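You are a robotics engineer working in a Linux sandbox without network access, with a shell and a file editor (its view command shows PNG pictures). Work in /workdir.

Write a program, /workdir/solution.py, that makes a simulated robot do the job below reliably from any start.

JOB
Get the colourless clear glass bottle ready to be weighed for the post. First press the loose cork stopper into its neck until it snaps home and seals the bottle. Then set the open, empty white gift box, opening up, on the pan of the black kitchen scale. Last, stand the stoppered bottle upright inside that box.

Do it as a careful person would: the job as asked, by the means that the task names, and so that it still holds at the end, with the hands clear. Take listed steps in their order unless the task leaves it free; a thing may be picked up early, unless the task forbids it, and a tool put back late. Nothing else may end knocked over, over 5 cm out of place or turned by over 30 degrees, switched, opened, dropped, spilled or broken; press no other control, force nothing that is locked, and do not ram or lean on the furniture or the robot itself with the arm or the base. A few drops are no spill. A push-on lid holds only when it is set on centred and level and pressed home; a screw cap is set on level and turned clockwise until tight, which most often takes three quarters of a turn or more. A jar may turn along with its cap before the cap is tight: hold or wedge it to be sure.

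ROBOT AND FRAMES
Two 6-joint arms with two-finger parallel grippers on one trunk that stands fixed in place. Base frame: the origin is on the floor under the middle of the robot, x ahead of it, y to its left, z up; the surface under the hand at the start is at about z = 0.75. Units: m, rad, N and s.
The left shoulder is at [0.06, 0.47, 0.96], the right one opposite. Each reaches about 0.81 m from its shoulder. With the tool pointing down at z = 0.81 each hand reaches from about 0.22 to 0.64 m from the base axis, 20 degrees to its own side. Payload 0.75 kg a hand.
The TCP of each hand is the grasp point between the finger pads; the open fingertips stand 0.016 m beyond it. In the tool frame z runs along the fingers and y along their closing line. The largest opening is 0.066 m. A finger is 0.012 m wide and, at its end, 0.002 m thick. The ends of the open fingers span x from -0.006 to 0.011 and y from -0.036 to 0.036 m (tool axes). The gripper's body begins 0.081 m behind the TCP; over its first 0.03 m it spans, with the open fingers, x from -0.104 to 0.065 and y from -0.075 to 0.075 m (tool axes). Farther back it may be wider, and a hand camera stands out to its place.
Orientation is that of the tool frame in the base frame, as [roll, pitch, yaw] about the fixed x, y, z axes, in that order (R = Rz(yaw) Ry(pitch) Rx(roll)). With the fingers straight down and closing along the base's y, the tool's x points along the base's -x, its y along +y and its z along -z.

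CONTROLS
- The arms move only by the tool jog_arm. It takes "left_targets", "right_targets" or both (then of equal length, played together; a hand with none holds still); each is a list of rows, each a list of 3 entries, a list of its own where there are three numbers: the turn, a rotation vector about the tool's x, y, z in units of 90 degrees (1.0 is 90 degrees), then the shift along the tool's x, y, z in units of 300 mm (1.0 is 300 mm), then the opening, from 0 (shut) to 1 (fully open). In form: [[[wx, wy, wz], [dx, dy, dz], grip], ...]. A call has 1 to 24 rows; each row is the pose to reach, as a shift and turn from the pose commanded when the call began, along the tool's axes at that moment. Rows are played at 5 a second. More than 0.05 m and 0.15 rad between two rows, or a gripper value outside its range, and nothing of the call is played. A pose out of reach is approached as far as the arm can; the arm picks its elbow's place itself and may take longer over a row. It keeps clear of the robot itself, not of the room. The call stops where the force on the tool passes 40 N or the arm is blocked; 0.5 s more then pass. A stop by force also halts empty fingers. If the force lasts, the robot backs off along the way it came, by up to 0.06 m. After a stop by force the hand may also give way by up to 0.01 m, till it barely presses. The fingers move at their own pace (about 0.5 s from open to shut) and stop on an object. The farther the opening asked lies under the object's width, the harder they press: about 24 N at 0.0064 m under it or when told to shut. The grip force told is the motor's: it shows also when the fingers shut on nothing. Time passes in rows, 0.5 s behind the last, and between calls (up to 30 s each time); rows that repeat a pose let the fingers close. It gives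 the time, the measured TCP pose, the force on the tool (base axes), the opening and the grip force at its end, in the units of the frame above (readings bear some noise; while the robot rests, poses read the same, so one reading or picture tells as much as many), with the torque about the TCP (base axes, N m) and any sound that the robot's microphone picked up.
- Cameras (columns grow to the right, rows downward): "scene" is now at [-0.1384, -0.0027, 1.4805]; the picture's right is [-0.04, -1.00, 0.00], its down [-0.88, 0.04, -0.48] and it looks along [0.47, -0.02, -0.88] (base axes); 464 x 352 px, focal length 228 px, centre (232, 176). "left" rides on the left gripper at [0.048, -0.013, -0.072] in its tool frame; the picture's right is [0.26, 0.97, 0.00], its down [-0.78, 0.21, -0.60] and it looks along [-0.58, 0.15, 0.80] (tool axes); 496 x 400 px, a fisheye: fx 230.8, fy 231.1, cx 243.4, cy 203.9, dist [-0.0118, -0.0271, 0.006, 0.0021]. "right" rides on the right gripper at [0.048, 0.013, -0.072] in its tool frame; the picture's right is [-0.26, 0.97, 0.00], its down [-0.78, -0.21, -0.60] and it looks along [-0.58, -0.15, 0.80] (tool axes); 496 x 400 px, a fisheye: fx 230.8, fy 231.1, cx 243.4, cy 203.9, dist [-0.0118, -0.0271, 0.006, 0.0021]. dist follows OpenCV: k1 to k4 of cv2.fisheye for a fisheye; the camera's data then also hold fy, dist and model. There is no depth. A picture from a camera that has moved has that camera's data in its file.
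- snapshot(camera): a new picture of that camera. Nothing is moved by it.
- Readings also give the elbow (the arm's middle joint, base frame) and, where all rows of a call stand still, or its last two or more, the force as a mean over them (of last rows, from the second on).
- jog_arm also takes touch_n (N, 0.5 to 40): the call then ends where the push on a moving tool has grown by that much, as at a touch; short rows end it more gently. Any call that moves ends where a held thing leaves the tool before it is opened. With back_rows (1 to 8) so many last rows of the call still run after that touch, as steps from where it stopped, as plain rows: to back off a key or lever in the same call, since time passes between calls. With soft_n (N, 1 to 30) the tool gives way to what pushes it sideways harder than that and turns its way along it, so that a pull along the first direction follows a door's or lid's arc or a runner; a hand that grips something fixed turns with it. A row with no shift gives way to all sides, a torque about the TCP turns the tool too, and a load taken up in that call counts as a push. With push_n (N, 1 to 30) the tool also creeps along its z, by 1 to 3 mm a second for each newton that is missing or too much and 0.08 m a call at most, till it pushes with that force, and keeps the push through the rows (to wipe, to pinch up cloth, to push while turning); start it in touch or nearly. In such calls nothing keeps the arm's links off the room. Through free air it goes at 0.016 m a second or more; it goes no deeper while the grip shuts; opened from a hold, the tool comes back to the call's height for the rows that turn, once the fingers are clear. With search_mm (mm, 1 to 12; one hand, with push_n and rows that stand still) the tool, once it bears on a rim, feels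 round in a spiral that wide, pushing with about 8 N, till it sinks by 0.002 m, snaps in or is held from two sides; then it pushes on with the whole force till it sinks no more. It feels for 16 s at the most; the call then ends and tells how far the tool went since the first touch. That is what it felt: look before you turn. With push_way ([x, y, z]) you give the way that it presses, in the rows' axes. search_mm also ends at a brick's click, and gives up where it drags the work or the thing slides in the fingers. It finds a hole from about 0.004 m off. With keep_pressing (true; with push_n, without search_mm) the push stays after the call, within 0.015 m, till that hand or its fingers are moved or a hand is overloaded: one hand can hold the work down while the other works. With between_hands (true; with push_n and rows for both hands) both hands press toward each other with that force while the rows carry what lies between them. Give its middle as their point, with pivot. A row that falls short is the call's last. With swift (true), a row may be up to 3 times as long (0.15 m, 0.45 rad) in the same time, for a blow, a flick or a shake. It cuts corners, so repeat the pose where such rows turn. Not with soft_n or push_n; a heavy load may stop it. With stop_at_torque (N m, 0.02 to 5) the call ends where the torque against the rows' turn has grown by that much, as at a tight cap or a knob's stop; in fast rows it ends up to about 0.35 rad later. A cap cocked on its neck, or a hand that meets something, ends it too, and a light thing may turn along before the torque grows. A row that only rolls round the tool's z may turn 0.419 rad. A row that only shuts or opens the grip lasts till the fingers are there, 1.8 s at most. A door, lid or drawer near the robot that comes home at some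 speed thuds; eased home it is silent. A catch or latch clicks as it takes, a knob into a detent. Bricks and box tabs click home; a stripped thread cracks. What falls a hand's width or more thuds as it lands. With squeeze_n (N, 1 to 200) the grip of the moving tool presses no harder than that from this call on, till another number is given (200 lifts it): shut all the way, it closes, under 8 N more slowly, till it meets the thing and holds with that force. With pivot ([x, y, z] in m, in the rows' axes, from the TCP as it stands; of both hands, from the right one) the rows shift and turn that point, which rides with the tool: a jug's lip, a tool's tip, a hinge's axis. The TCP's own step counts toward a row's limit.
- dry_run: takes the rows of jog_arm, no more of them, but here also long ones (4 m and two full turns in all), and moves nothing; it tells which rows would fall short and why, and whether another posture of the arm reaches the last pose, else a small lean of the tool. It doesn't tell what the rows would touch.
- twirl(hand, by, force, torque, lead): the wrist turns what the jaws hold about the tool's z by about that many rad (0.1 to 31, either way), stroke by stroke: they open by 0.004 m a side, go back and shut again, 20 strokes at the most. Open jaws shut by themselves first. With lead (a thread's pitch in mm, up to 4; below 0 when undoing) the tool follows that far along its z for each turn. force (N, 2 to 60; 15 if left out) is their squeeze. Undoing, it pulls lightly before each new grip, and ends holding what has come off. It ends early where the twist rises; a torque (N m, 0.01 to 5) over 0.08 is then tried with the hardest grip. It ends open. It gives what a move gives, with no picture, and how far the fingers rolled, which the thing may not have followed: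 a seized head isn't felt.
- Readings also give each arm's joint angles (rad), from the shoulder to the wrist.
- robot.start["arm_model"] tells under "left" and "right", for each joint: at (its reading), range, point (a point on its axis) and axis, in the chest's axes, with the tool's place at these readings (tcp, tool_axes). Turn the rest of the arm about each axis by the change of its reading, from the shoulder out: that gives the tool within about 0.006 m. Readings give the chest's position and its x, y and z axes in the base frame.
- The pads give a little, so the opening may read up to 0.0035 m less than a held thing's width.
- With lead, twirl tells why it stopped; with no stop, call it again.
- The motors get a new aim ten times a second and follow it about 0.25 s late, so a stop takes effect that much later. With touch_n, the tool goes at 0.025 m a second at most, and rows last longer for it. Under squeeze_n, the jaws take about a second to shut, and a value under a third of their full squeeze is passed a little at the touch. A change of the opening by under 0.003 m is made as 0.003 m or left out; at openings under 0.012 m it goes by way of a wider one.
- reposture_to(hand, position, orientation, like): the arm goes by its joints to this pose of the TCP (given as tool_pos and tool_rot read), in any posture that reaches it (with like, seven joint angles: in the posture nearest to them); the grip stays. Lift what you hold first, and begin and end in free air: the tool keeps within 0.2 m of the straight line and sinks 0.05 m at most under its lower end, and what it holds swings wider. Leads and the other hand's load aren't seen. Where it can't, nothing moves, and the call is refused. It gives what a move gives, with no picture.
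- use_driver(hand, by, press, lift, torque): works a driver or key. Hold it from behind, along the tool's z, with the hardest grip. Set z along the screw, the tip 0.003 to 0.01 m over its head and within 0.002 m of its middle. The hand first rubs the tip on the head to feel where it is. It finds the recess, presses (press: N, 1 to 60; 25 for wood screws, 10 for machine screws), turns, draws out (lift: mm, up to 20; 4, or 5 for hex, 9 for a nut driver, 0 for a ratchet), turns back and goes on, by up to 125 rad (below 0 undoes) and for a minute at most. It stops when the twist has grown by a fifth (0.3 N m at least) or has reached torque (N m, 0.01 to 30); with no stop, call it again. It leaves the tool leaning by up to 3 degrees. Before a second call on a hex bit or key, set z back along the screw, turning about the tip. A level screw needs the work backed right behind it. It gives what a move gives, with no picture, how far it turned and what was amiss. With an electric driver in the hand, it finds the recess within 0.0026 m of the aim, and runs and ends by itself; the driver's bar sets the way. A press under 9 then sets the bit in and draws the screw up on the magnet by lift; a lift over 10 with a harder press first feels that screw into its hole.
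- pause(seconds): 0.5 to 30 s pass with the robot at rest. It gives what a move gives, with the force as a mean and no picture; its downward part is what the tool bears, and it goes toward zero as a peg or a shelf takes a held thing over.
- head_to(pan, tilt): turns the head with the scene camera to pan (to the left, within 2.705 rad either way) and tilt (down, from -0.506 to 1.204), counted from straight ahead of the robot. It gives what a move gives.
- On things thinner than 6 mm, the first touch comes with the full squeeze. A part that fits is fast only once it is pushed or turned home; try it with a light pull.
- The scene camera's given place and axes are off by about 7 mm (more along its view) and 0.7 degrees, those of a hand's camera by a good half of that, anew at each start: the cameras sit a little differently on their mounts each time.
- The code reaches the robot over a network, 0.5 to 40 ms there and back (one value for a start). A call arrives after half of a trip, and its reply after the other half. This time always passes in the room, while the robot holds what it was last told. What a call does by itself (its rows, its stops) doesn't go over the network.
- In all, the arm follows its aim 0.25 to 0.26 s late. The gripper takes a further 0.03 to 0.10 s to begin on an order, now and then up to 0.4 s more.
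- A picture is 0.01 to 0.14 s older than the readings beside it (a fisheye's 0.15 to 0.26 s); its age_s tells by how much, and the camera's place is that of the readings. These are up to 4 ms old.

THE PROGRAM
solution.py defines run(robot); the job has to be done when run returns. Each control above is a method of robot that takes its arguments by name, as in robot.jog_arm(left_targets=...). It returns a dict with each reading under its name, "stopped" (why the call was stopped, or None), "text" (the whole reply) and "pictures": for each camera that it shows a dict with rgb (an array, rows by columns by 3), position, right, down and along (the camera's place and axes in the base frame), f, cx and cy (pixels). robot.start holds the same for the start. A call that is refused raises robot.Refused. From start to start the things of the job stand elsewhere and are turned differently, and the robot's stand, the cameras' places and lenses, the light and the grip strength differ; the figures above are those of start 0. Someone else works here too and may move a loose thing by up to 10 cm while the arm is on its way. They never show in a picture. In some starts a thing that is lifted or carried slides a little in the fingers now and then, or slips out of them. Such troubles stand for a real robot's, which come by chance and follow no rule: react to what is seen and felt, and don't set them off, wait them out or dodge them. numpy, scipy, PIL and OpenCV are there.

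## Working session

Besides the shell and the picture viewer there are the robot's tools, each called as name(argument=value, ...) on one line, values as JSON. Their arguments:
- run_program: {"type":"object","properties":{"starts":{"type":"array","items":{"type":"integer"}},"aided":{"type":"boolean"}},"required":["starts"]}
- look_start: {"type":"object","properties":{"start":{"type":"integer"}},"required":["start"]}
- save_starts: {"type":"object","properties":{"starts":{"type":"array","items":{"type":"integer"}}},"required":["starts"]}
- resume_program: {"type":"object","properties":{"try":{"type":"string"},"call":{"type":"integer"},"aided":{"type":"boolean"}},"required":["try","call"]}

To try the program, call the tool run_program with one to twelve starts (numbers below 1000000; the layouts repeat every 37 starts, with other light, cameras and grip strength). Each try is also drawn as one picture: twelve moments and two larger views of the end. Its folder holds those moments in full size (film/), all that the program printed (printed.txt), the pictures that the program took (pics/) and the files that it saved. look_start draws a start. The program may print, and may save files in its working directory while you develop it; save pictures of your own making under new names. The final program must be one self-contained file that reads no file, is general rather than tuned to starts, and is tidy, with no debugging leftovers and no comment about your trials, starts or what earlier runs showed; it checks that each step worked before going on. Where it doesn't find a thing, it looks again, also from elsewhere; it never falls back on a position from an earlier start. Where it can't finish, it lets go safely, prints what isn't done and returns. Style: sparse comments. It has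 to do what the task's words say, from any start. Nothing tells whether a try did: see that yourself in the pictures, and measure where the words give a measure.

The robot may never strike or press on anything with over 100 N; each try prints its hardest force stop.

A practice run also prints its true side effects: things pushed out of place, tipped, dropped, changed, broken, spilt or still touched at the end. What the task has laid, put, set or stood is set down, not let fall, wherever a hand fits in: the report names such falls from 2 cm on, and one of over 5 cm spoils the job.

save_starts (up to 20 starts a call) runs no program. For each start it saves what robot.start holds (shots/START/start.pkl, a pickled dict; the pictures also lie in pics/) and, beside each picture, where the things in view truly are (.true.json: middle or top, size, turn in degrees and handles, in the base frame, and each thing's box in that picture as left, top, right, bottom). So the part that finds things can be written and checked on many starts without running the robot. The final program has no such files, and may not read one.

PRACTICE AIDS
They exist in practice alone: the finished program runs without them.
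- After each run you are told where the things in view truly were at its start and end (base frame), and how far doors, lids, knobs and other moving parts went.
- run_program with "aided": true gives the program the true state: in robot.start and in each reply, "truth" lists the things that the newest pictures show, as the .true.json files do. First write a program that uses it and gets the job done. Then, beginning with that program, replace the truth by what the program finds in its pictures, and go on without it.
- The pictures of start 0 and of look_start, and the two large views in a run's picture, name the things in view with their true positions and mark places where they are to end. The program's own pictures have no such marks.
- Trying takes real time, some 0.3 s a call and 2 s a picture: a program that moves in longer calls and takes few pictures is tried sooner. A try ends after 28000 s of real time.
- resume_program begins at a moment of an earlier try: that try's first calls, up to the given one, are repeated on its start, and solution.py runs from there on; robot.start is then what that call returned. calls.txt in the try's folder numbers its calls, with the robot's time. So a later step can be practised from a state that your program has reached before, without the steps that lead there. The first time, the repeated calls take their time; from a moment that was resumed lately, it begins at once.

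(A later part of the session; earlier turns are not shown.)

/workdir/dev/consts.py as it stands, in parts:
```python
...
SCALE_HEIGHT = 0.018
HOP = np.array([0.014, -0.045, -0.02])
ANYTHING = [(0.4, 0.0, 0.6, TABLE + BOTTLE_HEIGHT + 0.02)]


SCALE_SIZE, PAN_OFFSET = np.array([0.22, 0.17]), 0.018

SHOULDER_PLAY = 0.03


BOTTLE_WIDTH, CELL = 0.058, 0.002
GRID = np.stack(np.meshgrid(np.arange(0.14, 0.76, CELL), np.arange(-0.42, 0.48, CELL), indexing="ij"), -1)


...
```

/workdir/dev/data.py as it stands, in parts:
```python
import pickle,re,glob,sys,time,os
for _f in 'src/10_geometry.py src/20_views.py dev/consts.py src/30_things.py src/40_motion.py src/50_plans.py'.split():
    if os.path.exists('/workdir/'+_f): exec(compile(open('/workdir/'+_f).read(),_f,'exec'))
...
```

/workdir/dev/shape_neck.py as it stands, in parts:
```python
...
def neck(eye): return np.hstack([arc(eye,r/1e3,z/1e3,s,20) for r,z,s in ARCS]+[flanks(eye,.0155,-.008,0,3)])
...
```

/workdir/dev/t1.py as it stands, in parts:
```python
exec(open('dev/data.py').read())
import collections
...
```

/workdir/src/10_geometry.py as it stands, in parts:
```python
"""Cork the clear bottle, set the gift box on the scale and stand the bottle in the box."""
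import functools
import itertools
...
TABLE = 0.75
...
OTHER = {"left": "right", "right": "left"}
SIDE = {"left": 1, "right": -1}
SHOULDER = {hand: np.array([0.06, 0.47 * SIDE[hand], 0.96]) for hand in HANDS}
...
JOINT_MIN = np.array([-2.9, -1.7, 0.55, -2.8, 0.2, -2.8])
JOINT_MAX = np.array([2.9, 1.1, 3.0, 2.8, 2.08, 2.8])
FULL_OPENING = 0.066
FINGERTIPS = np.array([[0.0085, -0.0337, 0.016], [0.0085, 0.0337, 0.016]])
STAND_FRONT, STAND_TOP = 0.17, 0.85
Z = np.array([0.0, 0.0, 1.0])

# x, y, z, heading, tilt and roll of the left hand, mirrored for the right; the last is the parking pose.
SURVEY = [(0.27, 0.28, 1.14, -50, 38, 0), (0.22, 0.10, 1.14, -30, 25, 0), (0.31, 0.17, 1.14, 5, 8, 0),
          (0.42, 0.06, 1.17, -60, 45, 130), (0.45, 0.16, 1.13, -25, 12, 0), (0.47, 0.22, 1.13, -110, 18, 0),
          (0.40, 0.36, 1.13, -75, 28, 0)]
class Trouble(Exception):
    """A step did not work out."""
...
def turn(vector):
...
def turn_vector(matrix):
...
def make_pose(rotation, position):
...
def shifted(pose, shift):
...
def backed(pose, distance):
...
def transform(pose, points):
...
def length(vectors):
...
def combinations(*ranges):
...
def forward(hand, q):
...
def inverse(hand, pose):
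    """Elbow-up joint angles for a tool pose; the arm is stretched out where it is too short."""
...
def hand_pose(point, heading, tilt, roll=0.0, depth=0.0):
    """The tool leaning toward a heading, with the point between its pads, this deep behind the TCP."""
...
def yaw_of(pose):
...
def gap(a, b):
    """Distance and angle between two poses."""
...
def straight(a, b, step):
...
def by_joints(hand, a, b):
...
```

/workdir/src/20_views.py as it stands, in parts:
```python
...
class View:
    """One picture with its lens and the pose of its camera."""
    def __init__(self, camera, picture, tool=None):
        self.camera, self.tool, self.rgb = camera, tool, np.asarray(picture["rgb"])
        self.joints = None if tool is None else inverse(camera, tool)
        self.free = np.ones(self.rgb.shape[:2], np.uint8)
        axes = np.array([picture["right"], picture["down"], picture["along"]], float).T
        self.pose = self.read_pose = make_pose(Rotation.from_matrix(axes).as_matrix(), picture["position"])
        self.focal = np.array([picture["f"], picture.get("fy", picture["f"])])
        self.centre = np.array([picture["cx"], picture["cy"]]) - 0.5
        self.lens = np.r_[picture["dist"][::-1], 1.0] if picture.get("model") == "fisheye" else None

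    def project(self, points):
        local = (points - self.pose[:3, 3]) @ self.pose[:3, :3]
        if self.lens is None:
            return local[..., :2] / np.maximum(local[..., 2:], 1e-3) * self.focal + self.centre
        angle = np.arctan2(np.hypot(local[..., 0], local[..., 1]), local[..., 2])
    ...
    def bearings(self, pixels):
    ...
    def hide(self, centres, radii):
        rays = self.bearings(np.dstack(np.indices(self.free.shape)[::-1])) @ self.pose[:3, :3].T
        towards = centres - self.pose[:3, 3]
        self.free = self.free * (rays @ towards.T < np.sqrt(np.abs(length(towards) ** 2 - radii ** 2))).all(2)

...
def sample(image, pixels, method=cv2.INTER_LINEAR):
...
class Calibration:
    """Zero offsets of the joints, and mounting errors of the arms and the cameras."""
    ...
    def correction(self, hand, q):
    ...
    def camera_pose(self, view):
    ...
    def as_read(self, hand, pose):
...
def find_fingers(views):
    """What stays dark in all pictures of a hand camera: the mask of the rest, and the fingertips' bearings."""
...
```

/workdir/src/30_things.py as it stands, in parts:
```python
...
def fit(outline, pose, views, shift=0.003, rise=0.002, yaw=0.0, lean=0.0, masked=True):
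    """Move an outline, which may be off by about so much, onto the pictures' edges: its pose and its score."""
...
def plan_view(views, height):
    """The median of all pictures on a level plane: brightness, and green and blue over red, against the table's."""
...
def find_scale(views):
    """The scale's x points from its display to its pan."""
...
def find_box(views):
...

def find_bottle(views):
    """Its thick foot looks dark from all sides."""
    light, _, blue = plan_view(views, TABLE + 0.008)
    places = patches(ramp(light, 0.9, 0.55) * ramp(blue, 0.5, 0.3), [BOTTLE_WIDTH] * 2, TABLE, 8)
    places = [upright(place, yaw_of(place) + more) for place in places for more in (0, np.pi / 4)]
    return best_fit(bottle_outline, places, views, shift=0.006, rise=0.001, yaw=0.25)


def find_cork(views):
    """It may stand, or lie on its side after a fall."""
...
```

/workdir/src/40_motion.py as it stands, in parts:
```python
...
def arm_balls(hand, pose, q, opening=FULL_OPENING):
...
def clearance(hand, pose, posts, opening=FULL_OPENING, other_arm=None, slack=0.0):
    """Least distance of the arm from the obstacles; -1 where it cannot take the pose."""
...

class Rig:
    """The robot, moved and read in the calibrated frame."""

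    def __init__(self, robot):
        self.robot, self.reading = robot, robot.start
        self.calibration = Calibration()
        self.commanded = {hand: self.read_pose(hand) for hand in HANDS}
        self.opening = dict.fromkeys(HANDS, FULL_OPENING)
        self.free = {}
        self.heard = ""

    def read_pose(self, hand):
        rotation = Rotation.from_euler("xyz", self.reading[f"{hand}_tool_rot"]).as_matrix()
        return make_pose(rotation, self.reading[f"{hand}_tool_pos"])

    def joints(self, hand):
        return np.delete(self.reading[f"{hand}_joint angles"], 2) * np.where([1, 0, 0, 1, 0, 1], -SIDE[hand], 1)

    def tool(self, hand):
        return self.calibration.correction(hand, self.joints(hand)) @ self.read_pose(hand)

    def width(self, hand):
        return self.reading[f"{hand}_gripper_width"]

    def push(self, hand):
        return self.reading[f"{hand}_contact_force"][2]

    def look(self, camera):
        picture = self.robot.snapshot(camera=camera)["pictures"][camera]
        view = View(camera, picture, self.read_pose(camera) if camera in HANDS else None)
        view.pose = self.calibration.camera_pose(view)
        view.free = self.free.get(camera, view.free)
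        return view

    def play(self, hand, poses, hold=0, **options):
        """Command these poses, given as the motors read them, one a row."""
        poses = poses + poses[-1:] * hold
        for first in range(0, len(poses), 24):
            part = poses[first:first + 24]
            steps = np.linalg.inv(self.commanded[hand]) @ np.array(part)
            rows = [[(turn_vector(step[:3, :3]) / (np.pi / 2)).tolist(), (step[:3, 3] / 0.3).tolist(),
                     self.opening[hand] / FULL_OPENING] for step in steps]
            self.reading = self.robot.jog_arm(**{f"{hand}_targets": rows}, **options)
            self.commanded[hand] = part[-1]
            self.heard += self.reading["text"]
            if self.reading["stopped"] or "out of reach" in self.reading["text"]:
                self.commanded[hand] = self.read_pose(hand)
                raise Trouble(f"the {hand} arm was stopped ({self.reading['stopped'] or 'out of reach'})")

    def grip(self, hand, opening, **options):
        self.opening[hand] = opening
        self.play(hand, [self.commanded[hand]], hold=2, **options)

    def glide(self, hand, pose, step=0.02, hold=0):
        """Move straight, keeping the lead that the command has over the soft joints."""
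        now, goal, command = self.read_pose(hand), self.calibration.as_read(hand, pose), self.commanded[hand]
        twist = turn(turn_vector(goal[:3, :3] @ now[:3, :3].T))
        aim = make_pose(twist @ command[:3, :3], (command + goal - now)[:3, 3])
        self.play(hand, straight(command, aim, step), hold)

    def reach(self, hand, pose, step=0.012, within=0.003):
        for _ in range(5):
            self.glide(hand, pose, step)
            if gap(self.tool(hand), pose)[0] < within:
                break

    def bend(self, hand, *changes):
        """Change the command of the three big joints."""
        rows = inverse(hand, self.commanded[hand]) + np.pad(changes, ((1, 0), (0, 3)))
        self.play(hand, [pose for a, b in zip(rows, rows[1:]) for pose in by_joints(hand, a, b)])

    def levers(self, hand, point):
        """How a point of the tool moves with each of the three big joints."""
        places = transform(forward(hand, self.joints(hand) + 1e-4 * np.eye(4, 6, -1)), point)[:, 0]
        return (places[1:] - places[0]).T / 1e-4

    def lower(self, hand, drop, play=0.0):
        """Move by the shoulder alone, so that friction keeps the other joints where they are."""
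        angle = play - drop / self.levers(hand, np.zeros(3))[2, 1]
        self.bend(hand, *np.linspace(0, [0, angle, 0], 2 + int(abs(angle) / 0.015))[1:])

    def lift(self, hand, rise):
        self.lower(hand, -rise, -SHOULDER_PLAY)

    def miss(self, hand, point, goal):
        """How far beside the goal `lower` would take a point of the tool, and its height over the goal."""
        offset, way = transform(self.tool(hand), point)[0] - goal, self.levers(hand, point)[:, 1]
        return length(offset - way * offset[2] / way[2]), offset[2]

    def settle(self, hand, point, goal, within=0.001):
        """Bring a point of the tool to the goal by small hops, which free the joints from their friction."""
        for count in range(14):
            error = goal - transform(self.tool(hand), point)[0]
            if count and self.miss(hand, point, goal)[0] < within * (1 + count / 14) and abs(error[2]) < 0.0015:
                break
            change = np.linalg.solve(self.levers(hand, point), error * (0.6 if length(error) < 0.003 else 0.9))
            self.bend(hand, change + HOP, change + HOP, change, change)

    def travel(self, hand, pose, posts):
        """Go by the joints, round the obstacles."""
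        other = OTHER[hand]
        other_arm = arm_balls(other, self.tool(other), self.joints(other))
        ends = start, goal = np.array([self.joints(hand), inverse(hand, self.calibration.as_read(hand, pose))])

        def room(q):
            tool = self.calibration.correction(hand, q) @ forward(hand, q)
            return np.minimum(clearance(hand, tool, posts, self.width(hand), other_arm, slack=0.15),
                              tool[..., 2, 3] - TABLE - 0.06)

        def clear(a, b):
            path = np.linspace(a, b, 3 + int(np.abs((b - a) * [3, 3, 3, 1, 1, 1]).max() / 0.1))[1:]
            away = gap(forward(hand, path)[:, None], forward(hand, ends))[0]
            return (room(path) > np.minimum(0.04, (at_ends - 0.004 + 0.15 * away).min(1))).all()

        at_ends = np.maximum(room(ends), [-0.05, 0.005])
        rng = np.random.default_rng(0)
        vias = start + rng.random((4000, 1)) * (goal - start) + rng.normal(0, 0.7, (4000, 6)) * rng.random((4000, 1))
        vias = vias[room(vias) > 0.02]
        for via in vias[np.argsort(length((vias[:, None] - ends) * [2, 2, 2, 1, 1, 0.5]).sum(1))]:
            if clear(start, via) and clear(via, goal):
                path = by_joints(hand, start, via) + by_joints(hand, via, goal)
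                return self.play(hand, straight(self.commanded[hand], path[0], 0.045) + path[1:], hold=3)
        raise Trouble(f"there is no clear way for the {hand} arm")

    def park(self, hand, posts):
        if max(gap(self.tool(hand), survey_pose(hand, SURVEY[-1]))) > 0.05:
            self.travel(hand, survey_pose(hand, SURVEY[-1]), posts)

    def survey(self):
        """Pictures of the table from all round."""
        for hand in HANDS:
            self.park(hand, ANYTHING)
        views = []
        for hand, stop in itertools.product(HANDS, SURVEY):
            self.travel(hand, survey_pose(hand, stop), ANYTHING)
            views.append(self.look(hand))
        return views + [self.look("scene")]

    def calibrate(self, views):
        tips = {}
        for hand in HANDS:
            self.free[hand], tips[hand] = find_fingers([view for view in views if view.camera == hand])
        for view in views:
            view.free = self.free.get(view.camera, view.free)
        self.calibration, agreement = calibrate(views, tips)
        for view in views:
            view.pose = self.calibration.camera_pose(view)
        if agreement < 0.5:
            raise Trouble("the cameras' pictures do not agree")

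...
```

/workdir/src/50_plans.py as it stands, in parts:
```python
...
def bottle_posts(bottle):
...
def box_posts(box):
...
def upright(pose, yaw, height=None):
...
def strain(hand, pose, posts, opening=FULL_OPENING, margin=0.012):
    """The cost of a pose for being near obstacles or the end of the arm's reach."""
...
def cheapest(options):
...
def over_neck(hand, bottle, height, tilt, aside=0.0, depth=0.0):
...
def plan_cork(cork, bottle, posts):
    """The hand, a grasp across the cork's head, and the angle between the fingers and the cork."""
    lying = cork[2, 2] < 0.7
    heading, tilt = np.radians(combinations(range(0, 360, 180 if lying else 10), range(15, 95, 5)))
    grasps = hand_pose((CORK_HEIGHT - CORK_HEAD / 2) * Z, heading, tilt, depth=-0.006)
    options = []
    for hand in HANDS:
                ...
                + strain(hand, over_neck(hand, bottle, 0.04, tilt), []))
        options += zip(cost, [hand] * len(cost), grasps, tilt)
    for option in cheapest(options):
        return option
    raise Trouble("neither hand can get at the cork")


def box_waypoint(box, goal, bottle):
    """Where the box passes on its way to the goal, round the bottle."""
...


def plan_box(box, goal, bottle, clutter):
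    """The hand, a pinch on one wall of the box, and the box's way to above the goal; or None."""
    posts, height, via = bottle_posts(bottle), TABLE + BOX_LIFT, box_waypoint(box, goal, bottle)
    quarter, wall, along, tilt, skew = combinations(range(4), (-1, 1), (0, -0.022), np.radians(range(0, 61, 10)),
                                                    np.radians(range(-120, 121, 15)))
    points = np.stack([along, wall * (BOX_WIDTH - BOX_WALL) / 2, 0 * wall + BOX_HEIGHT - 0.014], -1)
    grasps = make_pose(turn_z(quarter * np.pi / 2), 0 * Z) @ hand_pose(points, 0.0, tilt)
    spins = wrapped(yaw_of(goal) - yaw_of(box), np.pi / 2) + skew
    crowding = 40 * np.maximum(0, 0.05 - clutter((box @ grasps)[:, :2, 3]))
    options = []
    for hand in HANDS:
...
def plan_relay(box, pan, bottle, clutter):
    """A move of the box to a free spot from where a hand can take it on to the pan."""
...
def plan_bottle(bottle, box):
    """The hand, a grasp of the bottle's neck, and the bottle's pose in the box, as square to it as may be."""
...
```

View /workdir/v/m.png

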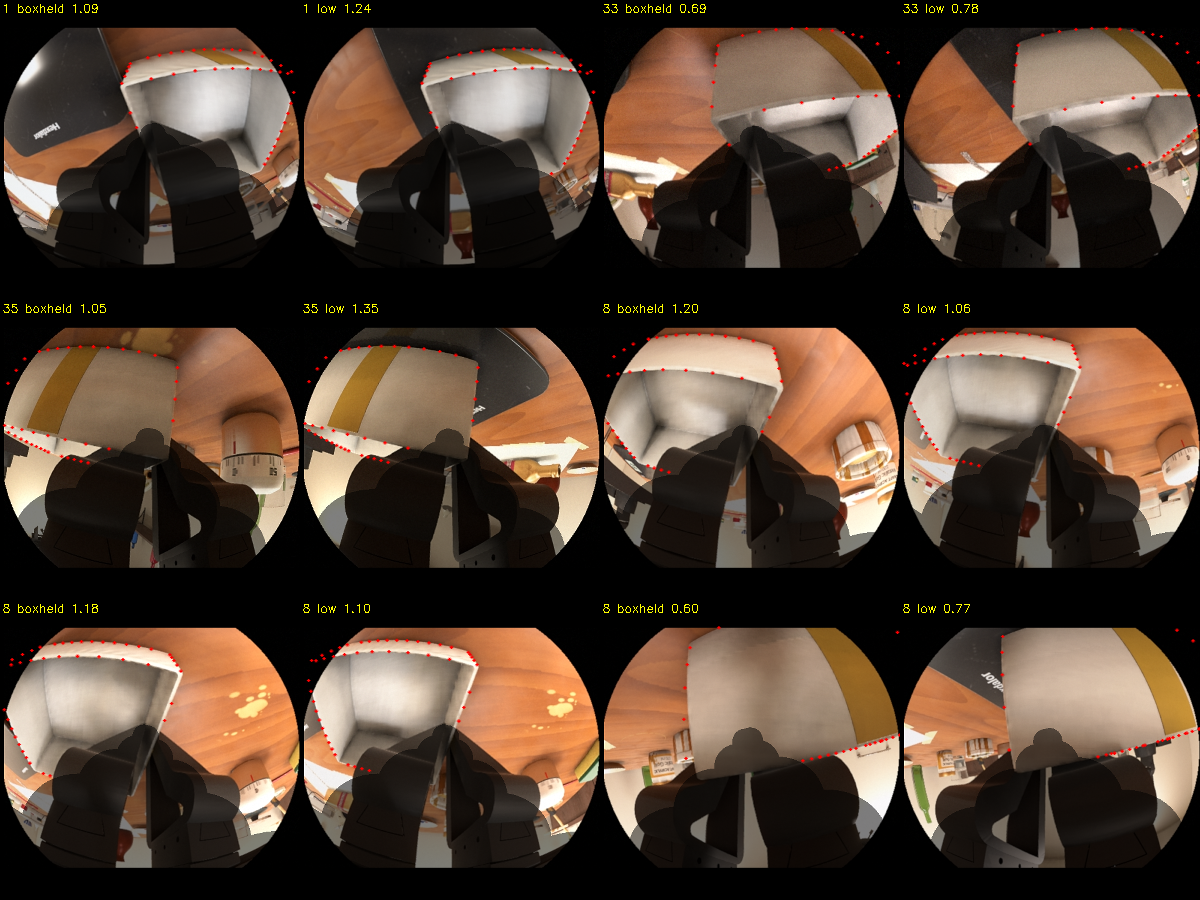

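```bash
cd /workdir && cp -r src old/src_before_job && python3 - <<'E'
import re
def sub(f,a,b):
    s=open(f).read(); assert s.count(a)==1,(f,a,s.count(a)); open(f,'w').write(s.replace(a,b))
sub('src/10_geometry.py','''Z = np.array([0.0, 0.0, 1.0])
''','''HOP = np.array([0.014, -0.045, -0.02])
ORIGIN, Z = np.zeros(3), np.array([0.0, 0.0, 1.0])

BOTTLE_WIDTH, BOTTLE_HEIGHT, SHOULDER_HEIGHT, NECK_GRIP_HEIGHT = 0.058, 0.277, 0.21, 0.247
BOX_WIDTH, BOX_HEIGHT, BOX_WALL, PINCH_OPENING, BOX_LIFT = 0.101, 0.052, 0.0035, 0.026, 0.045
CORK_HEIGHT, CORK_HEAD, HEAD_RADIUS, SHANK_RADIUS = 0.0288, 0.0111, 0.015, 0.0093
SCALE_SIZE, SCALE_HEIGHT, PAN_OFFSET = np.array([0.22, 0.17]), 0.018, 0.018
ANYTHING = [(0.4, 0.0, 0.6, TABLE + BOTTLE_HEIGHT + 0.02)]

FOUND, CELL = 0.4, 0.002
GRID = np.stack(np.meshgrid(np.arange(0.14, 0.76, CELL), np.arange(-0.42, 0.48, CELL), indexing="ij"), -1)
''')
sub('src/20_views.py','''        self.free = np.ones(self.rgb.shape[:2], np.uint8)
''','')
sub('src/20_views.py','''== "fisheye" else None
''','''== "fisheye" else None
        self.free = np.uint8((length(self.pixels() - self.centre) < 0.485 * self.rgb.shape[1]) | (self.lens is None))

    def pixels(self):
        return np.dstack(np.indices(self.rgb.shape[:2])[::-1])
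''')
sub('src/20_views.py','self.bearings(np.dstack(np.indices(self.free.shape)[::-1]))','self.bearings(self.pixels())')
sub('src/30_things.py','''def find_bottle(views):''','''def find_bottle(views, box):''')
sub('src/30_things.py','''[BOTTLE_WIDTH] * 2, TABLE, 8)
''','''[BOTTLE_WIDTH] * 2, TABLE, 8)
    places += [] if box is None else [shifted(box, BOX_WALL * Z)]
''')
open('src/30_things.py','a').write('''
def find_clutter(views, box):
    """A function that tells how far points of the table are from anything but the box."""
    light, _, blue = plan_view(views, TABLE + 0.025)
    taken = ((blue > 0.15) | (light < 0.5)) & (np.abs((GRID - box[:2, 3]) @ box[:2, :2]).max(2) > BOX_WIDTH / 2 + 0.015)
    taken = cv2.morphologyEx(np.uint8(taken), cv2.MORPH_OPEN, np.ones((5, 5), np.uint8))
    distances = CELL * cv2.distanceTransform(1 - taken, cv2.DIST_L2, 5)
    return lambda points: sample(distances, (points - GRID[0, 0])[:, ::-1] / CELL)


def shows_cork(view, bottle):
    """The cork's top is of one even colour, unlike the open neck."""
    across = np.linspace(-0.008, 0.008, 7)
    red = sample(view.rgb, view.project(transform(bottle, combinations(across, across, [BOTTLE_HEIGHT + CORK_HEAD]).T)))[:, 0]
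    return red.std() < 0.14 * red.mean()


''')
sub('src/50_plans.py','(0, -0.022), np.radians(range(0, 61, 10)),','(0, -0.015), np.radians(range(0, 61, 10)),')
sub('src/50_plans.py','BOX_HEIGHT - 0.014]','BOX_HEIGHT - 0.006]')
sub('src/50_plans.py','''[:, :2, 3]))
    options''','''[:, :2, 3])) + np.where(along * tilt < -0.014, np.inf, 0)
    options''')
s=open('src/40_motion.py').read()
a=s.index('class Rig'); b=s.index('    def travel')
s=s[:a]+'''class Rig:
    """The robot, moved and read in the calibrated frame."""

    def __init__(self, robot):
        self.robot, self.reading = robot, robot.head_to(pan=0.0, tilt=0.95)
        self.calibration = Calibration()
        self.commanded = {hand: self.read_pose(hand) for hand in HANDS}
        self.opening = dict.fromkeys(HANDS, FULL_OPENING)
        self.free = {}
        self.heard = ""
        self.resting = False

    def call(self, control, **arguments):
        reply = getattr(self.robot, control)(**arguments)
        self.heard += "".join(line for line in reply["text"].splitlines() if "heard" in line)
        return reply

    def read_pose(self, hand):
        rotation = Rotation.from_euler("xyz", self.reading[f"{hand}_tool_rot"]).as_matrix()
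        return make_pose(rotation, self.reading[f"{hand}_tool_pos"])

    def joints(self, hand):
        return np.delete(self.reading[f"{hand}_joint angles"], 2) * np.where([1, 0, 0, 1, 0, 1], -SIDE[hand], 1)

    def tool(self, hand):
        return self.calibration.correction(hand, self.joints(hand)) @ self.read_pose(hand)

    def width(self, hand):
        return self.reading[f"{hand}_gripper_width"]

    def balls(self, hand):
        return arm_balls(hand, self.tool(hand), self.joints(hand), self.width(hand))

    def look(self, camera):
        if not self.resting:
            self.reading, self.resting = self.call("pause", seconds=0.5), True
        picture = self.call("snapshot", camera=camera)["pictures"][camera]
        view = View(camera, picture, self.read_pose(camera) if camera in HANDS else None)
        view.pose = self.calibration.camera_pose(view)
        for hand in HANDS:
            if hand == camera and self.opening[hand] == FULL_OPENING:
                view.free *= self.free.get(hand, 1)
            else:
                view.hide(*(part[hand == camera:] for part in self.balls(hand)))
        return view

    def play(self, hand, poses, hold=0, **options):
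        """Command these poses, given as the motors read them, one a row."""
        poses = poses + poses[-1:] * hold
        for first in range(0, len(poses), 24):
            part = poses[first:first + 24]
            steps = np.linalg.inv(self.commanded[hand]) @ np.array(part)
            rows = [[(turn_vector(step[:3, :3]) / (np.pi / 2)).tolist(), (step[:3, 3] / 0.3).tolist(),
                     self.opening[hand] / FULL_OPENING] for step in steps]
            self.reading, self.resting = self.call("jog_arm", **{f"{hand}_targets": rows}, **options), False
            self.commanded[hand] = part[-1]
            if self.reading["stopped"] or "out of reach" in self.reading["text"]:
                self.commanded[hand] = self.read_pose(hand)
                raise Trouble(f"the {hand} arm was stopped ({self.reading['stopped'] or 'out of reach'})")

    def grip(self, hand, opening, squeeze=200):
        self.opening[hand] = opening
        self.play(hand, [self.commanded[hand]], hold=2, squeeze_n=squeeze)

    def relax(self, hand):
        self.play(hand, straight(self.commanded[hand], self.read_pose(hand), 0.01))

    def glide(self, hand, pose, step=0.012):
        """Move straight, keeping the lead that the command has over the soft joints."""
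        now, goal, command = self.read_pose(hand), self.calibration.as_read(hand, pose), self.commanded[hand]
        twist = turn(turn_vector(goal[:3, :3] @ now[:3, :3].T))
        aim = make_pose(twist @ command[:3, :3], (command + goal - now)[:3, 3])
        self.play(hand, straight(command, aim, step))

    def bears_down(self, hand):
        return (self.read_pose(hand) - self.commanded[hand])[2, 3] > 0.032

    def reach(self, hand, pose, within=0.003):
        for _ in range(5):
            self.glide(hand, pose)
            if gap(self.tool(hand), pose)[0] < within or self.bears_down(hand):
                break
        if gap(self.tool(hand), pose)[0] > 0.015:
            raise Trouble(f"the {hand} hand did not get to its place")

    def bend(self, hand, *changes):
        """Change the command of the three big joints."""
        rows = inverse(hand, self.commanded[hand]) + np.pad(changes, ((1, 0), (0, 3)))
        self.play(hand, [pose for a, b in zip(rows, rows[1:]) for pose in by_joints(hand, a, b)])

    def levers(self, hand, point):
        """How a point of the tool moves with each of the three big joints."""
        places = transform(forward(hand, self.joints(hand) + 1e-4 * np.eye(4, 6, -1)), point)[:, 0]
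        return (places[1:] - places[0]).T / 1e-4

    def lower(self, hand, drop):
        """Move by the shoulder alone, so that friction keeps the other joints where they are."""
        angle = -drop / self.levers(hand, ORIGIN)[2, 1]
        self.bend(hand, *np.linspace(0, [0, angle, 0], 2 + int(abs(angle) / 0.015))[1:])

    def lift(self, hand, rise):
        goal = self.tool(hand)[2, 3] + rise
        for _ in range(10):
            if self.tool(hand)[2, 3] < goal:
                self.lower(hand, min(self.tool(hand)[2, 3] - goal, -0.008))

    def sink(self, hand, pose, rise, beyond):
        """Come down on a pose until the hand meets something or is this far beyond; gives its height over the pose."""
        nod = rise / length((pose[:3, 3] - SHOULDER[hand])[:2])
        self.reach(hand, forward(hand, inverse(hand, pose) - nod * np.eye(6)[1]))
        heights = [(self.tool(hand) - pose)[2, 3]] * 2
        while heights[-1] > -beyond and not self.bears_down(hand):
            self.lower(hand, 0.003)
            heights.append((self.tool(hand) - pose)[2, 3])
            if heights[0] - heights[-1] > 0.003 and heights[-3] - heights[-1] < 0.0012:
                break
        return heights[-1]

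    def miss(self, hand, point, goal):
        """How far beside the goal `lower` would take a point of the tool, and its height over the goal."""
        offset, way = transform(self.tool(hand), point)[0] - goal, self.levers(hand, point)[:, 1]
        return length(offset - way * offset[2] / way[2]), offset[2]

    def settle(self, hand, point, goal, within=0.001):
        """Bring a point of the tool to the goal by small hops, which free the joints from their friction."""
        for count in range(14):
            error = goal - transform(self.tool(hand), point)[0]
            if count and self.miss(hand, point, goal)[0] < within * (1 + count / 14) and abs(error[2]) < 0.0015:
                break
            if self.bears_down(hand):
                raise Trouble(f"something is under the {hand} hand")
            change = np.linalg.solve(self.levers(hand, point), error * (0.6 if length(error) < 0.003 else 0.9))
            self.bend(hand, change + HOP, change + HOP, change, change)

    def rise(self, hand):
        """Go up as straight as the joints allow, until the hand is higher than anything on the table."""
        stops = [inverse(hand, self.commanded[hand])]
        for height in np.arange(0.03, ANYTHING[0][3] + 0.08 - self.tool(hand)[2, 3], 0.02):
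            stops.append(np.clip(inverse(hand, shifted(self.read_pose(hand), height * Z)), JOINT_MIN, JOINT_MAX))
        self.play(hand, [pose for a, b in zip(stops, stops[1:]) for pose in by_joints(hand, a, b)])

'''+s[b:]
s=s.replace('''        other = OTHER[hand]
        other_arm = arm_balls(other, self.tool(other), self.joints(other))
''','''        other_arm = self.balls(OTHER[hand])
''').replace('path[1:], hold=3)','path[1:], hold=1)')
a=s.index('    def survey(self)')
s=s[:a]+'''    def survey(self, swing):
        """Pictures of the table from all round, with the hands swung aside by so many degrees."""
        views = []
        for hand in HANDS:
            for stop in SURVEY:
                self.travel(hand, survey_pose(hand, stop, swing), ANYTHING)
                views.append(self.look(hand))
        return views + [self.look("scene")]

    def calibrate(self, views):
        free, tips = {}, {}
        for hand in HANDS:
            free[hand], tips[hand] = find_fingers([view for view in views if view.camera == hand])
        for view in views:
            view.free *= free.get(view.camera, 1)
        calibration, agreement = calibrate(views, tips)
        if agreement < 0.5:
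            raise Trouble("the cameras' pictures do not agree")
        self.calibration, self.free = calibration, free
        for view in views:
            view.pose = calibration.camera_pose(view)


def survey_pose(hand, stop, swing=0):
    x, y, z, heading, tilt, roll = stop
    side = SIDE[hand]
    return hand_pose(np.array([x, side * y, z]), *np.radians([side * (heading + swing), tilt, side * roll]))


'''
open('src/40_motion.py','w').write(s)
E
cat > src/60_job.py <<'E'
class Job:
    """What is known of the things, and the steps that move them."""

    def __init__(self, robot):
        self.rig = Rig(robot)
        self.scale = self.box = self.bottle = self.cork = self.clutter = None
        self.sealed = self.finished = False
        self.hand, self.load, self.trail = HANDS[0], None, []
        self.cork_in_hand = None
        self.doubt, self.false_alarms = None, []

    def pan(self):
        return shifted(self.scale, PAN_OFFSET * self.scale[:3, 0] + SCALE_HEIGHT * Z)

    def posts(self):
        return bottle_posts(self.bottle) + box_posts(self.box)

    def box_on_pan(self):
        return self.box is not None and gap(self.box, self.pan())[0] < 0.016 and self.box[2, 2] > 0.99

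    def bottle_in_box(self):
        return self.box is not None and gap(self.bottle, self.box)[0] < 0.025

    def next_step(self):
        if self.load == "cork":
            return self.insert_cork
        if not self.sealed:
            return self.press_cork if self.cork is None else self.pick_cork
        if self.bottle_in_box():
            return self.inspect
        return self.move_bottle if self.box_on_pan() else self.move_box

    def undone(self):
        steps = {"the cork is not pressed home": self.sealed, "the box is not on the pan": self.box_on_pan(),
                 "the bottle was not seen standing in the box": self.finished}
        return [step for step, done in steps.items() if not done]

    def look_around(self, swing):
        views = self.rig.survey(swing)
        if not self.rig.free:
            self.rig.calibrate(views)
        scale, box = find_scale(views), find_box(views)
        found = {"scale": scale, "box": box, "bottle": find_bottle(views, box)}
        for name, pose in found.items():
            if pose is None:
                raise Trouble(f"the {name} was not found")
        found["cork"] = None if self.load or self.sealed else find_cork(views)
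        for name, pose in found.items():
            known = getattr(self, name)
            if self.doubt and self.doubt[0] == name and pose is not None and gap(known, pose)[0] < 0.005:
                self.false_alarms.append(self.doubt)
            setattr(self, name, pose)
        self.clutter, self.doubt = find_clutter(views, box), None

    def expect(self, name, outline, views, least=FOUND, **spread):
        """Make sure that a thing is still in its place; a check that proved too strict is eased."""
        pose, score = fit(outline, getattr(self, name), views, **spread)
        if score < least * 0.7 ** self.false_alarms.count((name, outline)):
            self.doubt = name, outline
            raise Trouble(f"the {name} is not where it was")
        return pose

    def follow(self, name, outline, views, least, **spread):
        """Look at a thing with the working hand, and refine its pose by all views of this approach."""
        views.append(self.rig.look(self.hand))
        pose = self.expect(name, outline, views[-1:], least, **spread)
        if gap(pose, getattr(self, name))[0] > 0.006:
            del views[:-1]
        setattr(self, name, fit(outline, pose, views, **spread)[0])

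    def onlookers(self):
        return [self.rig.look(camera) for camera in ("scene", OTHER[self.hand])]

    def mind_bottle(self):
        self.expect("bottle", bottle_outline, self.onlookers())

    def take(self, name, width, squeeze=200):
        self.rig.grip(self.hand, 0.0, squeeze)
        if not max(0.001, width - 0.005) < self.rig.width(self.hand) < width + 0.004:
            raise Trouble(f"the fingers missed the {name}")
        self.load, self.trail = name, [self.rig.tool(self.hand)]

    def carry(self, pose):
        self.rig.reach(self.hand, pose, within=0.01)
        self.trail.append(pose)
        if self.rig.width(self.hand) < 0.001:
            raise Trouble(f"the {self.load} slipped out")

    def release(self, opening):
        self.load = None
        self.rig.grip(self.hand, opening)
        self.rig.lift(self.hand, 0.002)

    def put_back(self):
        """Set the load down where it was taken."""
        self.rig.lift(self.hand, 0.005)
        for pose in self.trail[:0:-1]:
            self.rig.reach(self.hand, pose, within=0.01)
        self.rig.sink(self.hand, self.trail[0], 0.02, 0.01)
        self.release(PINCH_OPENING if self.load == "box" else FULL_OPENING)

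    def withdraw(self):
        """Get both hands clear; only the cork stays in the fingers."""
        rig, hand = self.rig, self.hand
        rig.relax(hand)
        if rig.width(hand) < 0.001:
            self.load = None
        if self.load in ("box", "bottle"):
            self.put_back()
        if not self.load and rig.opening[hand] == 0:
            rig.grip(hand, min(FULL_OPENING, rig.width(hand) + PINCH_OPENING))
        rig.rise(hand)
        if not self.load:
            rig.grip(hand, FULL_OPENING)
        for hand in (hand, OTHER[hand]):
            rig.park(hand, ANYTHING)

    def pick_cork(self):
        self.hand, grasp = plan_cork(self.cork, self.bottle, self.posts())
        rig, hand, views = self.rig, self.hand, []
        rig.travel(hand, backed(self.cork @ grasp, 0.08), self.posts())
        for distance in (0.04, 0.003):
            self.follow("cork", cork_outline, views, 0.55)
            self.mind_bottle()
            rig.glide(hand, backed(self.cork @ grasp, distance))
        self.follow("cork", cork_outline, views, 0.55)
        rig.settle(hand, ORIGIN, (self.cork @ grasp)[:3, 3])
        self.follow("cork", cork_outline, views, 0.55)
        self.take("cork", 2 * HEAD_RADIUS)
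        self.cork, self.cork_in_hand = None, np.linalg.inv(grasp)
        rig.lift(hand, 0.005)
        self.carry(backed(rig.tool(hand), 0.08))
        self.mind_bottle()

    def sight_cork(self, view):
        """Measure how the cork sits in the fingers; a small lean is within the noise."""
        tool = self.rig.tool(self.hand)
        expected = tool @ self.cork_in_hand
        leaning, _ = fit(cork_outline, expected, [view], lean=0.1, masked=False)
        cork, score = fit(cork_outline, leaning if gap(leaning, expected)[1] > 0.07 else expected, [view], masked=False)
        if score < FOUND:
            raise Trouble("the cork is not seen in the fingers")
        self.cork_in_hand = np.linalg.inv(tool) @ cork

    def hover(self, height, aside=0.0):
        """The tool's pose that holds the cork upright this high over the neck."""
        x, _, z = -self.cork_in_hand[:3, 2]
        pose = over_neck(self.hand, self.bottle, 0.0, np.arctan2(x, z), aside)
        return shifted(pose, self.bottle[:3, 3] + (BOTTLE_HEIGHT + height) * Z - (pose @ self.cork_in_hand)[:3, 3])

    def sight_neck(self):
        rig, hand, views = self.rig, self.hand, []
        for aside in np.radians([-35, 35, 0]):
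            if aside == 0 or clearance(hand, self.hover(0.045, aside), []) > 0:
                rig.travel(hand, self.hover(0.045, aside), self.posts())
                self.follow("bottle", neck_outline, views, 0.4)
        self.sight_cork(views[-1])
        rig.glide(hand, self.hover(0.022))
        self.follow("bottle", neck_outline, views, 0.4)
        self.sight_cork(views[-1])
        rig.glide(hand, self.hover(0.009))

    def try_neck(self):
        """Lower the cork; where it lands on the rim, lift it off again."""
        rig, hand = self.rig, self.hand
        tip, mouth = self.cork_in_hand[:3, 3], self.bottle[:3, 3] + BOTTLE_HEIGHT * Z
        way = rig.levers(hand, tip)[:, 1]
        rig.settle(hand, tip, mouth + 0.004 * way / way[2], 0.0006)
        for _ in range(4):
            rig.lower(hand, 0.003)
        view = rig.look(hand)
        self.sight_cork(view)
        self.expect("bottle", collar_outline, [view], 0.55, masked=False)
        if rig.miss(hand, self.cork_in_hand[:3, 3], mouth)[1] < -0.0045:
            return True
        rig.lift(hand, 0.005)
        return False

    def insert_cork(self):
        for _ in range(3):
            self.sight_neck()
            if any(self.try_neck() for _ in range(3)):
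                self.rig.lower(self.hand, 0.002)
                self.release(0.045)
                self.rig.lift(self.hand, 0.012)
                self.rig.grip(self.hand, FULL_OPENING)
                return self.rig.glide(self.hand, shifted(self.rig.tool(self.hand), 0.03 * Z))
            self.rig.glide(self.hand, self.hover(0.045))
        raise Trouble("the cork does not go into the neck")

    def press_cork(self):
        self.hand, tilt = plan_press(self.bottle)
        rig, hand, views = self.rig, self.hand, []
        rig.park(OTHER[hand], self.posts())
        rig.travel(hand, over_neck(hand, self.bottle, 0.07, max(tilt, 0.35)), self.posts())
        self.follow("bottle", corked_outline, views, 0.55)
        rig.glide(hand, over_neck(hand, self.bottle, 0.05, tilt))
        self.follow("bottle", corked_outline, views, 0.55)
        if not shows_cork(views[-1], self.bottle):
            raise Trouble("the cork was not found")
        rig.grip(hand, 0.012)
        tip, top = np.array([0.0025, 0, FINGERTIPS[0, 2]]), self.bottle[:3, 3] + (BOTTLE_HEIGHT + CORK_HEAD) * Z
        rig.glide(hand, over_neck(hand, self.bottle, CORK_HEAD + 0.009, tilt, depth=-tip[2]))
        for stride in (0.005, 0.009, 0.013):
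            rig.settle(hand, tip, top + 0.006 * Z)
            rig.heard = ""
            with contextlib.suppress(Trouble):
                for drop in [0.003] * 5 + [stride] * int(0.04 / stride):
                    aside = 0.7 * (top - transform(rig.tool(hand), tip)[0])[:2]
                    rig.bend(hand, np.linalg.solve(rig.levers(hand, tip), [*aside, -drop]))
                    if "snap" in rig.heard or length(aside) > 0.006 or rig.miss(hand, tip, top)[1] < -0.009:
                        break
            rig.relax(hand)
            rig.lift(hand, 0.008)
            if "snap" in rig.heard:
                self.sealed = True
                return self.withdraw()
        raise Trouble("the cork did not snap home")

    def move_box(self):
        plan = plan_box(self.box, self.pan(), self.bottle, self.clutter)
        self.hand, grasp, way = plan or plan_relay(self.box, self.pan(), self.bottle, self.clutter)
        rig, hand, views = self.rig, self.hand, []
        rig.travel(hand, shifted(self.box @ grasp, 0.08 * Z), self.posts())
        self.follow("box", box_outline, views, 0.8, yaw=0.04)
        self.mind_bottle()
        rig.reach(hand, shifted(self.box @ grasp, 0.033 * Z))
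        self.follow("box", box_outline, views, 0.8, yaw=0.04)
        rig.grip(hand, PINCH_OPENING)
        rig.reach(hand, self.box @ grasp)
        self.expect("box", box_outline, [rig.look(hand), *self.onlookers()], 0.6, yaw=0.04)
        self.take("box", BOX_WALL, squeeze=12)
        self.mind_bottle()
        grasp = np.linalg.inv(self.box) @ rig.tool(hand)
        rig.lift(hand, 0.005)
        for pose in way:
            self.carry(pose @ grasp)
        self.expect("scale", scale_outline, [rig.look(hand), *self.onlookers()], yaw=0.02)
        self.box = upright(way[-1], yaw_of(way[-1]), self.pan()[2, 3] if plan else TABLE)
        rig.sink(hand, self.box @ grasp, 0.015, 0.01)
        self.release(PINCH_OPENING)
        rig.glide(hand, shifted(rig.tool(hand), 0.07 * Z))
        rig.grip(hand, FULL_OPENING)
        self.follow("box", box_outline, [], 0.8, shift=0.005, yaw=0.05)
        self.withdraw()

    def move_bottle(self):
        self.hand, grasp, end = plan_bottle(self.bottle, self.box)
        rig, hand, views = self.rig, self.hand, []
        rig.travel(hand, shifted(backed(self.bottle @ grasp, 0.07), 0.02 * Z), self.posts())
        for distance, within in ((0.04, 0.006), (0.0, 0.002)):
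            self.follow("bottle", corked_outline, views, 0.55)
            rig.reach(hand, backed(self.bottle @ grasp, distance), within)
        self.expect("bottle", corked_outline, [rig.look(hand)])
        self.take("bottle", 2 * HEAD_RADIUS)
        grasp = np.linalg.inv(self.bottle) @ rig.tool(hand)
        rig.lift(hand, 0.005)
        self.carry(shifted(self.bottle @ grasp, 0.1 * Z))
        self.carry(shifted(end @ grasp, 0.075 * Z))
        views = self.onlookers()
        self.expect("box", box_outline, views, 0.6, yaw=0.04)
        if rig.sink(hand, shifted(end @ grasp, 0.035 * Z), 0.035, 0.0) > 0.003:
            raise Trouble("the bottle met the rim of the box")
        rig.sink(hand, end @ grasp, 0.015, 0.012)
        self.bottle = end
        self.release(FULL_OPENING)
        rig.glide(hand, backed(rig.tool(hand), 0.08))
        self.follow("bottle", corked_outline, [], 0.55, shift=0.005)
        self.withdraw()

    def inspect(self):
        views = [self.rig.look(self.hand), *self.onlookers()]
        for name, outline in (("scale", scale_outline), ("box", box_outline), ("bottle", bottle_outline)):
            setattr(self, name, self.expect(name, outline, views, yaw=0.04))
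        self.finished = self.bottle_in_box()

    def work(self):
        for swing in (0, 0, 15, 0, -15) * 3:
            try:
                self.withdraw()
                self.look_around(swing)
                for _ in range(9):
                    self.next_step()()
                    if self.finished:
                        return
            except Trouble as trouble:
                print(f"Looking again: {trouble}.")

    def give_up(self):
        with contextlib.suppress(Trouble):
            if self.load == "cork":
                self.rig.travel(self.hand, self.trail[-1], self.posts())
                self.put_back()
            self.withdraw()


def run(robot):
    job = Job(robot)
    job.work()
    if job.undone():
        job.give_up()
        print("Not done: " + "; ".join(job.undone()) + ".")
    else:
        print("Done: the corked bottle stands in the box on the scale.")
E
python3 - <<'E'
def sub(f,a,b):
    s=open(f).read(); assert s.count(a)==1,(f,a,s.count(a)); open(f,'w').write(s.replace(a,b))
import os; os.chdir('/workdir')
sub('src/10_geometry.py','import functools','import contextlib\nimport functools')
sub('src/50_plans.py','"""The hand, a grasp across the cork\'s head, and the angle between the fingers and the cork."""','"""The hand, and a grasp across the cork\'s head."""')
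sub('src/50_plans.py','grasps, tilt)\n','grasps)\n')
sub('src/50_plans.py','def box_waypoint','''def plan_press(bottle):
    """The hand that can press on the cork most nearly upright, and its tilt."""
    options = [(2 * tilt + strain(hand, over_neck(hand, bottle, 0.05, tilt), [], margin=0.001), hand, tilt)
               for hand in HANDS for tilt in np.radians(range(0, 60, 5))]
    for option in cheapest(options):
        return option
    raise Trouble("neither hand can press on the cork")


def box_waypoint''')
sub('dev/data.py',' dev/consts.py','')
E
mv dev/consts.py old/
cat > dev/wrap.py <<'E'


import pickle, traceback, time, sys
NAMES={'cork':'clear gift bottle stopper','bottle':'clear gift bottle','box':'gift box','scale':'kitchen scale'}
class Proxy:
    def __init__(s,robot):
        s.r=robot; s.start=robot.start; s.Refused=robot.Refused; s.log=[('start',{},robot.start)]; s.f=open('dev.txt','w'); s.T={}; s.note(robot.start)
    def note(s,o):
        for t in o.get('truth',[]): s.T[t['name']+('_top' if 'top' in t else '')]=t
    def say(s,*a): print(f'[{len(s.log)-1}]',*[np.round(x,4).tolist() if isinstance(x,(np.ndarray,float,np.floating)) else x for x in a],file=s.f,flush=True)
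    def __getattr__(s,name):
        def f(**k):
            o=getattr(s.r,name)(**k); s.log.append((name,k,o)); s.note(o)
            ex=[l for l in o['text'].split('\n') if not l.startswith(('left_','right_','chest','head ','clock','taken')) and 'joints allow' not in l]
            if (ex and name!='pause') or 'heard' in o['text'] or o['stopped']: s.say('>>',ex,o['stopped'])
            return o
        return f
_run=run
def run(robot):
    D=Proxy(robot); G=globals()
    def after(owner,name,show):
        f=G[name] if owner is None else getattr(owner,name)
        def g(*a,**k):
            r=f(*a,**k); show(r,*a); return r
        if owner is None: G[name]=g
        else: setattr(owner,name,g)
    def before(name):
        f=getattr(Job,name)
        def g(*a,**k):
            D.say('==',name,round(D.log[-1][2].get('clock',0))); return f(*a,**k)
        setattr(Job,name,g)
    def cal(r,*a): pickle.dump(r[0].__dict__,open('cal.pkl','wb')); D.say('calibrated',r[1])
    def fitted(r,outline,pose,views):
        who=sys._getframe(2).f_code.co_name
        if who=='best_fit': return
        n=outline.__name__[:-8]; t=D.T.get(NAMES.get(n,NAMES['bottle']),{})
        D.say(n,who,''.join(v.camera[0] for v in views),'s=%.2f'%r[1],r[0][:3,3],'d',np.round((r[0]-pose)[:3,3]*1e3,1),'%.0f'%np.degrees(gap(r[0],pose)[1]),t.get('centre',''),t.get('tilt',''))
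    after(None,'calibrate',cal); after(None,'fit',fitted)
    for n in 'scale box bottle cork'.split(): after(None,'find_'+n,lambda r,*a,n=n:D.say('found',n,None if r is None else r[:3,3],None if r is None else round(np.degrees(np.arccos(min(1,r[2,2])))),D.T.get(NAMES[n],{}).get('centre','')))
    for n in 'cork press box relay bottle'.split(): after(None,'plan_'+n,lambda r,*a,n=n:r and D.say('plan',n,r[0],round(np.degrees(r[1] if n=='press' else np.arccos(min(1,-r[1][2,2]))))))
    def st(n):
        def show(r,rig,h,*a):
            if n!='bend' or sys._getframe(2).f_code.co_name not in('settle','lower'): D.say(n,h[0],rig.tool(h)[:3,3],'ld',np.round((rig.commanded[h]-rig.read_pose(h))[:3,3]*1e3).astype(int),'F',np.round(rig.reading[h+'_contact_force']).astype(int),rig.width(h),'' if r is None else r)
        return show
    for n in 'grip settle sink bend reach'.split(): after(Rig,n,st(n))
    after(Job,'try_neck',lambda r,j:D.say('TRY',r))
    for n in 'look_around withdraw put_back pick_cork insert_cork press_cork move_box move_bottle inspect'.split(): before(n)
    Trouble.__init__=lambda s,*a:D.say('TROUBLE',*a)
    try: _run(D)
    except Exception: traceback.print_exc(); D.say('CRASH',traceback.format_exc())
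    finally: pickle.dump(D.log,open('log.pkl','wb'))
E
cat > dev/build.sh <<'E'
cd /workdir; if [ "$1" = final ]; then cat src/*.py > solution.py; else cat src/*.py dev/wrap.py > solution.py; fi; python3 -m pyflakes solution.py 2>/dev/null; python3 -c "import solution" && wc -l solution.py
E
sh dev/build.sh; cat dev/tplan.py
```

```text
1250 solution.py
import sys,time; sys.path.insert(0,'dev')
from geo import truth
for f in 'src/10_geometry.py src/20_views.py dev/consts.py src/40_motion.py src/50_plans.py'.split(): exec(open(f).read())
np.set_printoptions(precision=2,suppress=True,linewidth=200)
print([round(float(clearance('left',survey_pose('left',s),ANYTHING)),3) for s in SURVEY])
clutter=lambda p:np.full(len(p),1.0)
for s in range(37):
    T=truth(s); pl=lambda n,z=TABLE,a=0:make_pose(turn_z(np.radians(T[n]['yaw']+a)),[*T[n].get('centre',T[n].get('top'))[:2],z])
    t=time.time(); B,X,P=pl('clear gift bottle'),pl('gift box'),pl('kitchen scale pan_top',.768,90)
    C=pl('clear gift bottle stopper') if s!=33 else make_pose(np.eye(3),[.56,.1,.75]); tl=lambda g:round(np.degrees(np.arccos(-g[2,2])))
    h,g,tilt=plan_cork(C,B,bottle_posts(B)+box_posts(X)); o=f'{s} cork {h[0]}{tl(g)} {float(clearance(h,C@g,bottle_posts(B))):.3f}'
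    a=plan_box(X,P,B,clutter)
    if not a:
        a=plan_relay(X,P,B,clutter); o+=f' relay {a[0][0]}{tl(a[1])} {a[2][-1][:2,3]}'; X=upright(a[2][-1],yaw_of(a[2][-1]),TABLE); a=plan_box(X,P,B,clutter)
    E=upright(P,yaw_of(a[2][-1])); o+=f' box {a[0][0]}{tl(a[1])} sk{np.degrees(wrapped(yaw_of(E)-yaw_of(P),np.pi/2)):.0f} el{inverse(a[0],X@a[1])[2]:.2f},{inverse(a[0],E@a[1])[2]:.2f}'
    h,g,e=plan_bottle(B,E); print(o,f'bot {h[0]}{tl(g)} {np.degrees(wrapped(yaw_of(e)-yaw_of(E),np.pi/2)):.0f} t{time.time()-t:.1f}')
```

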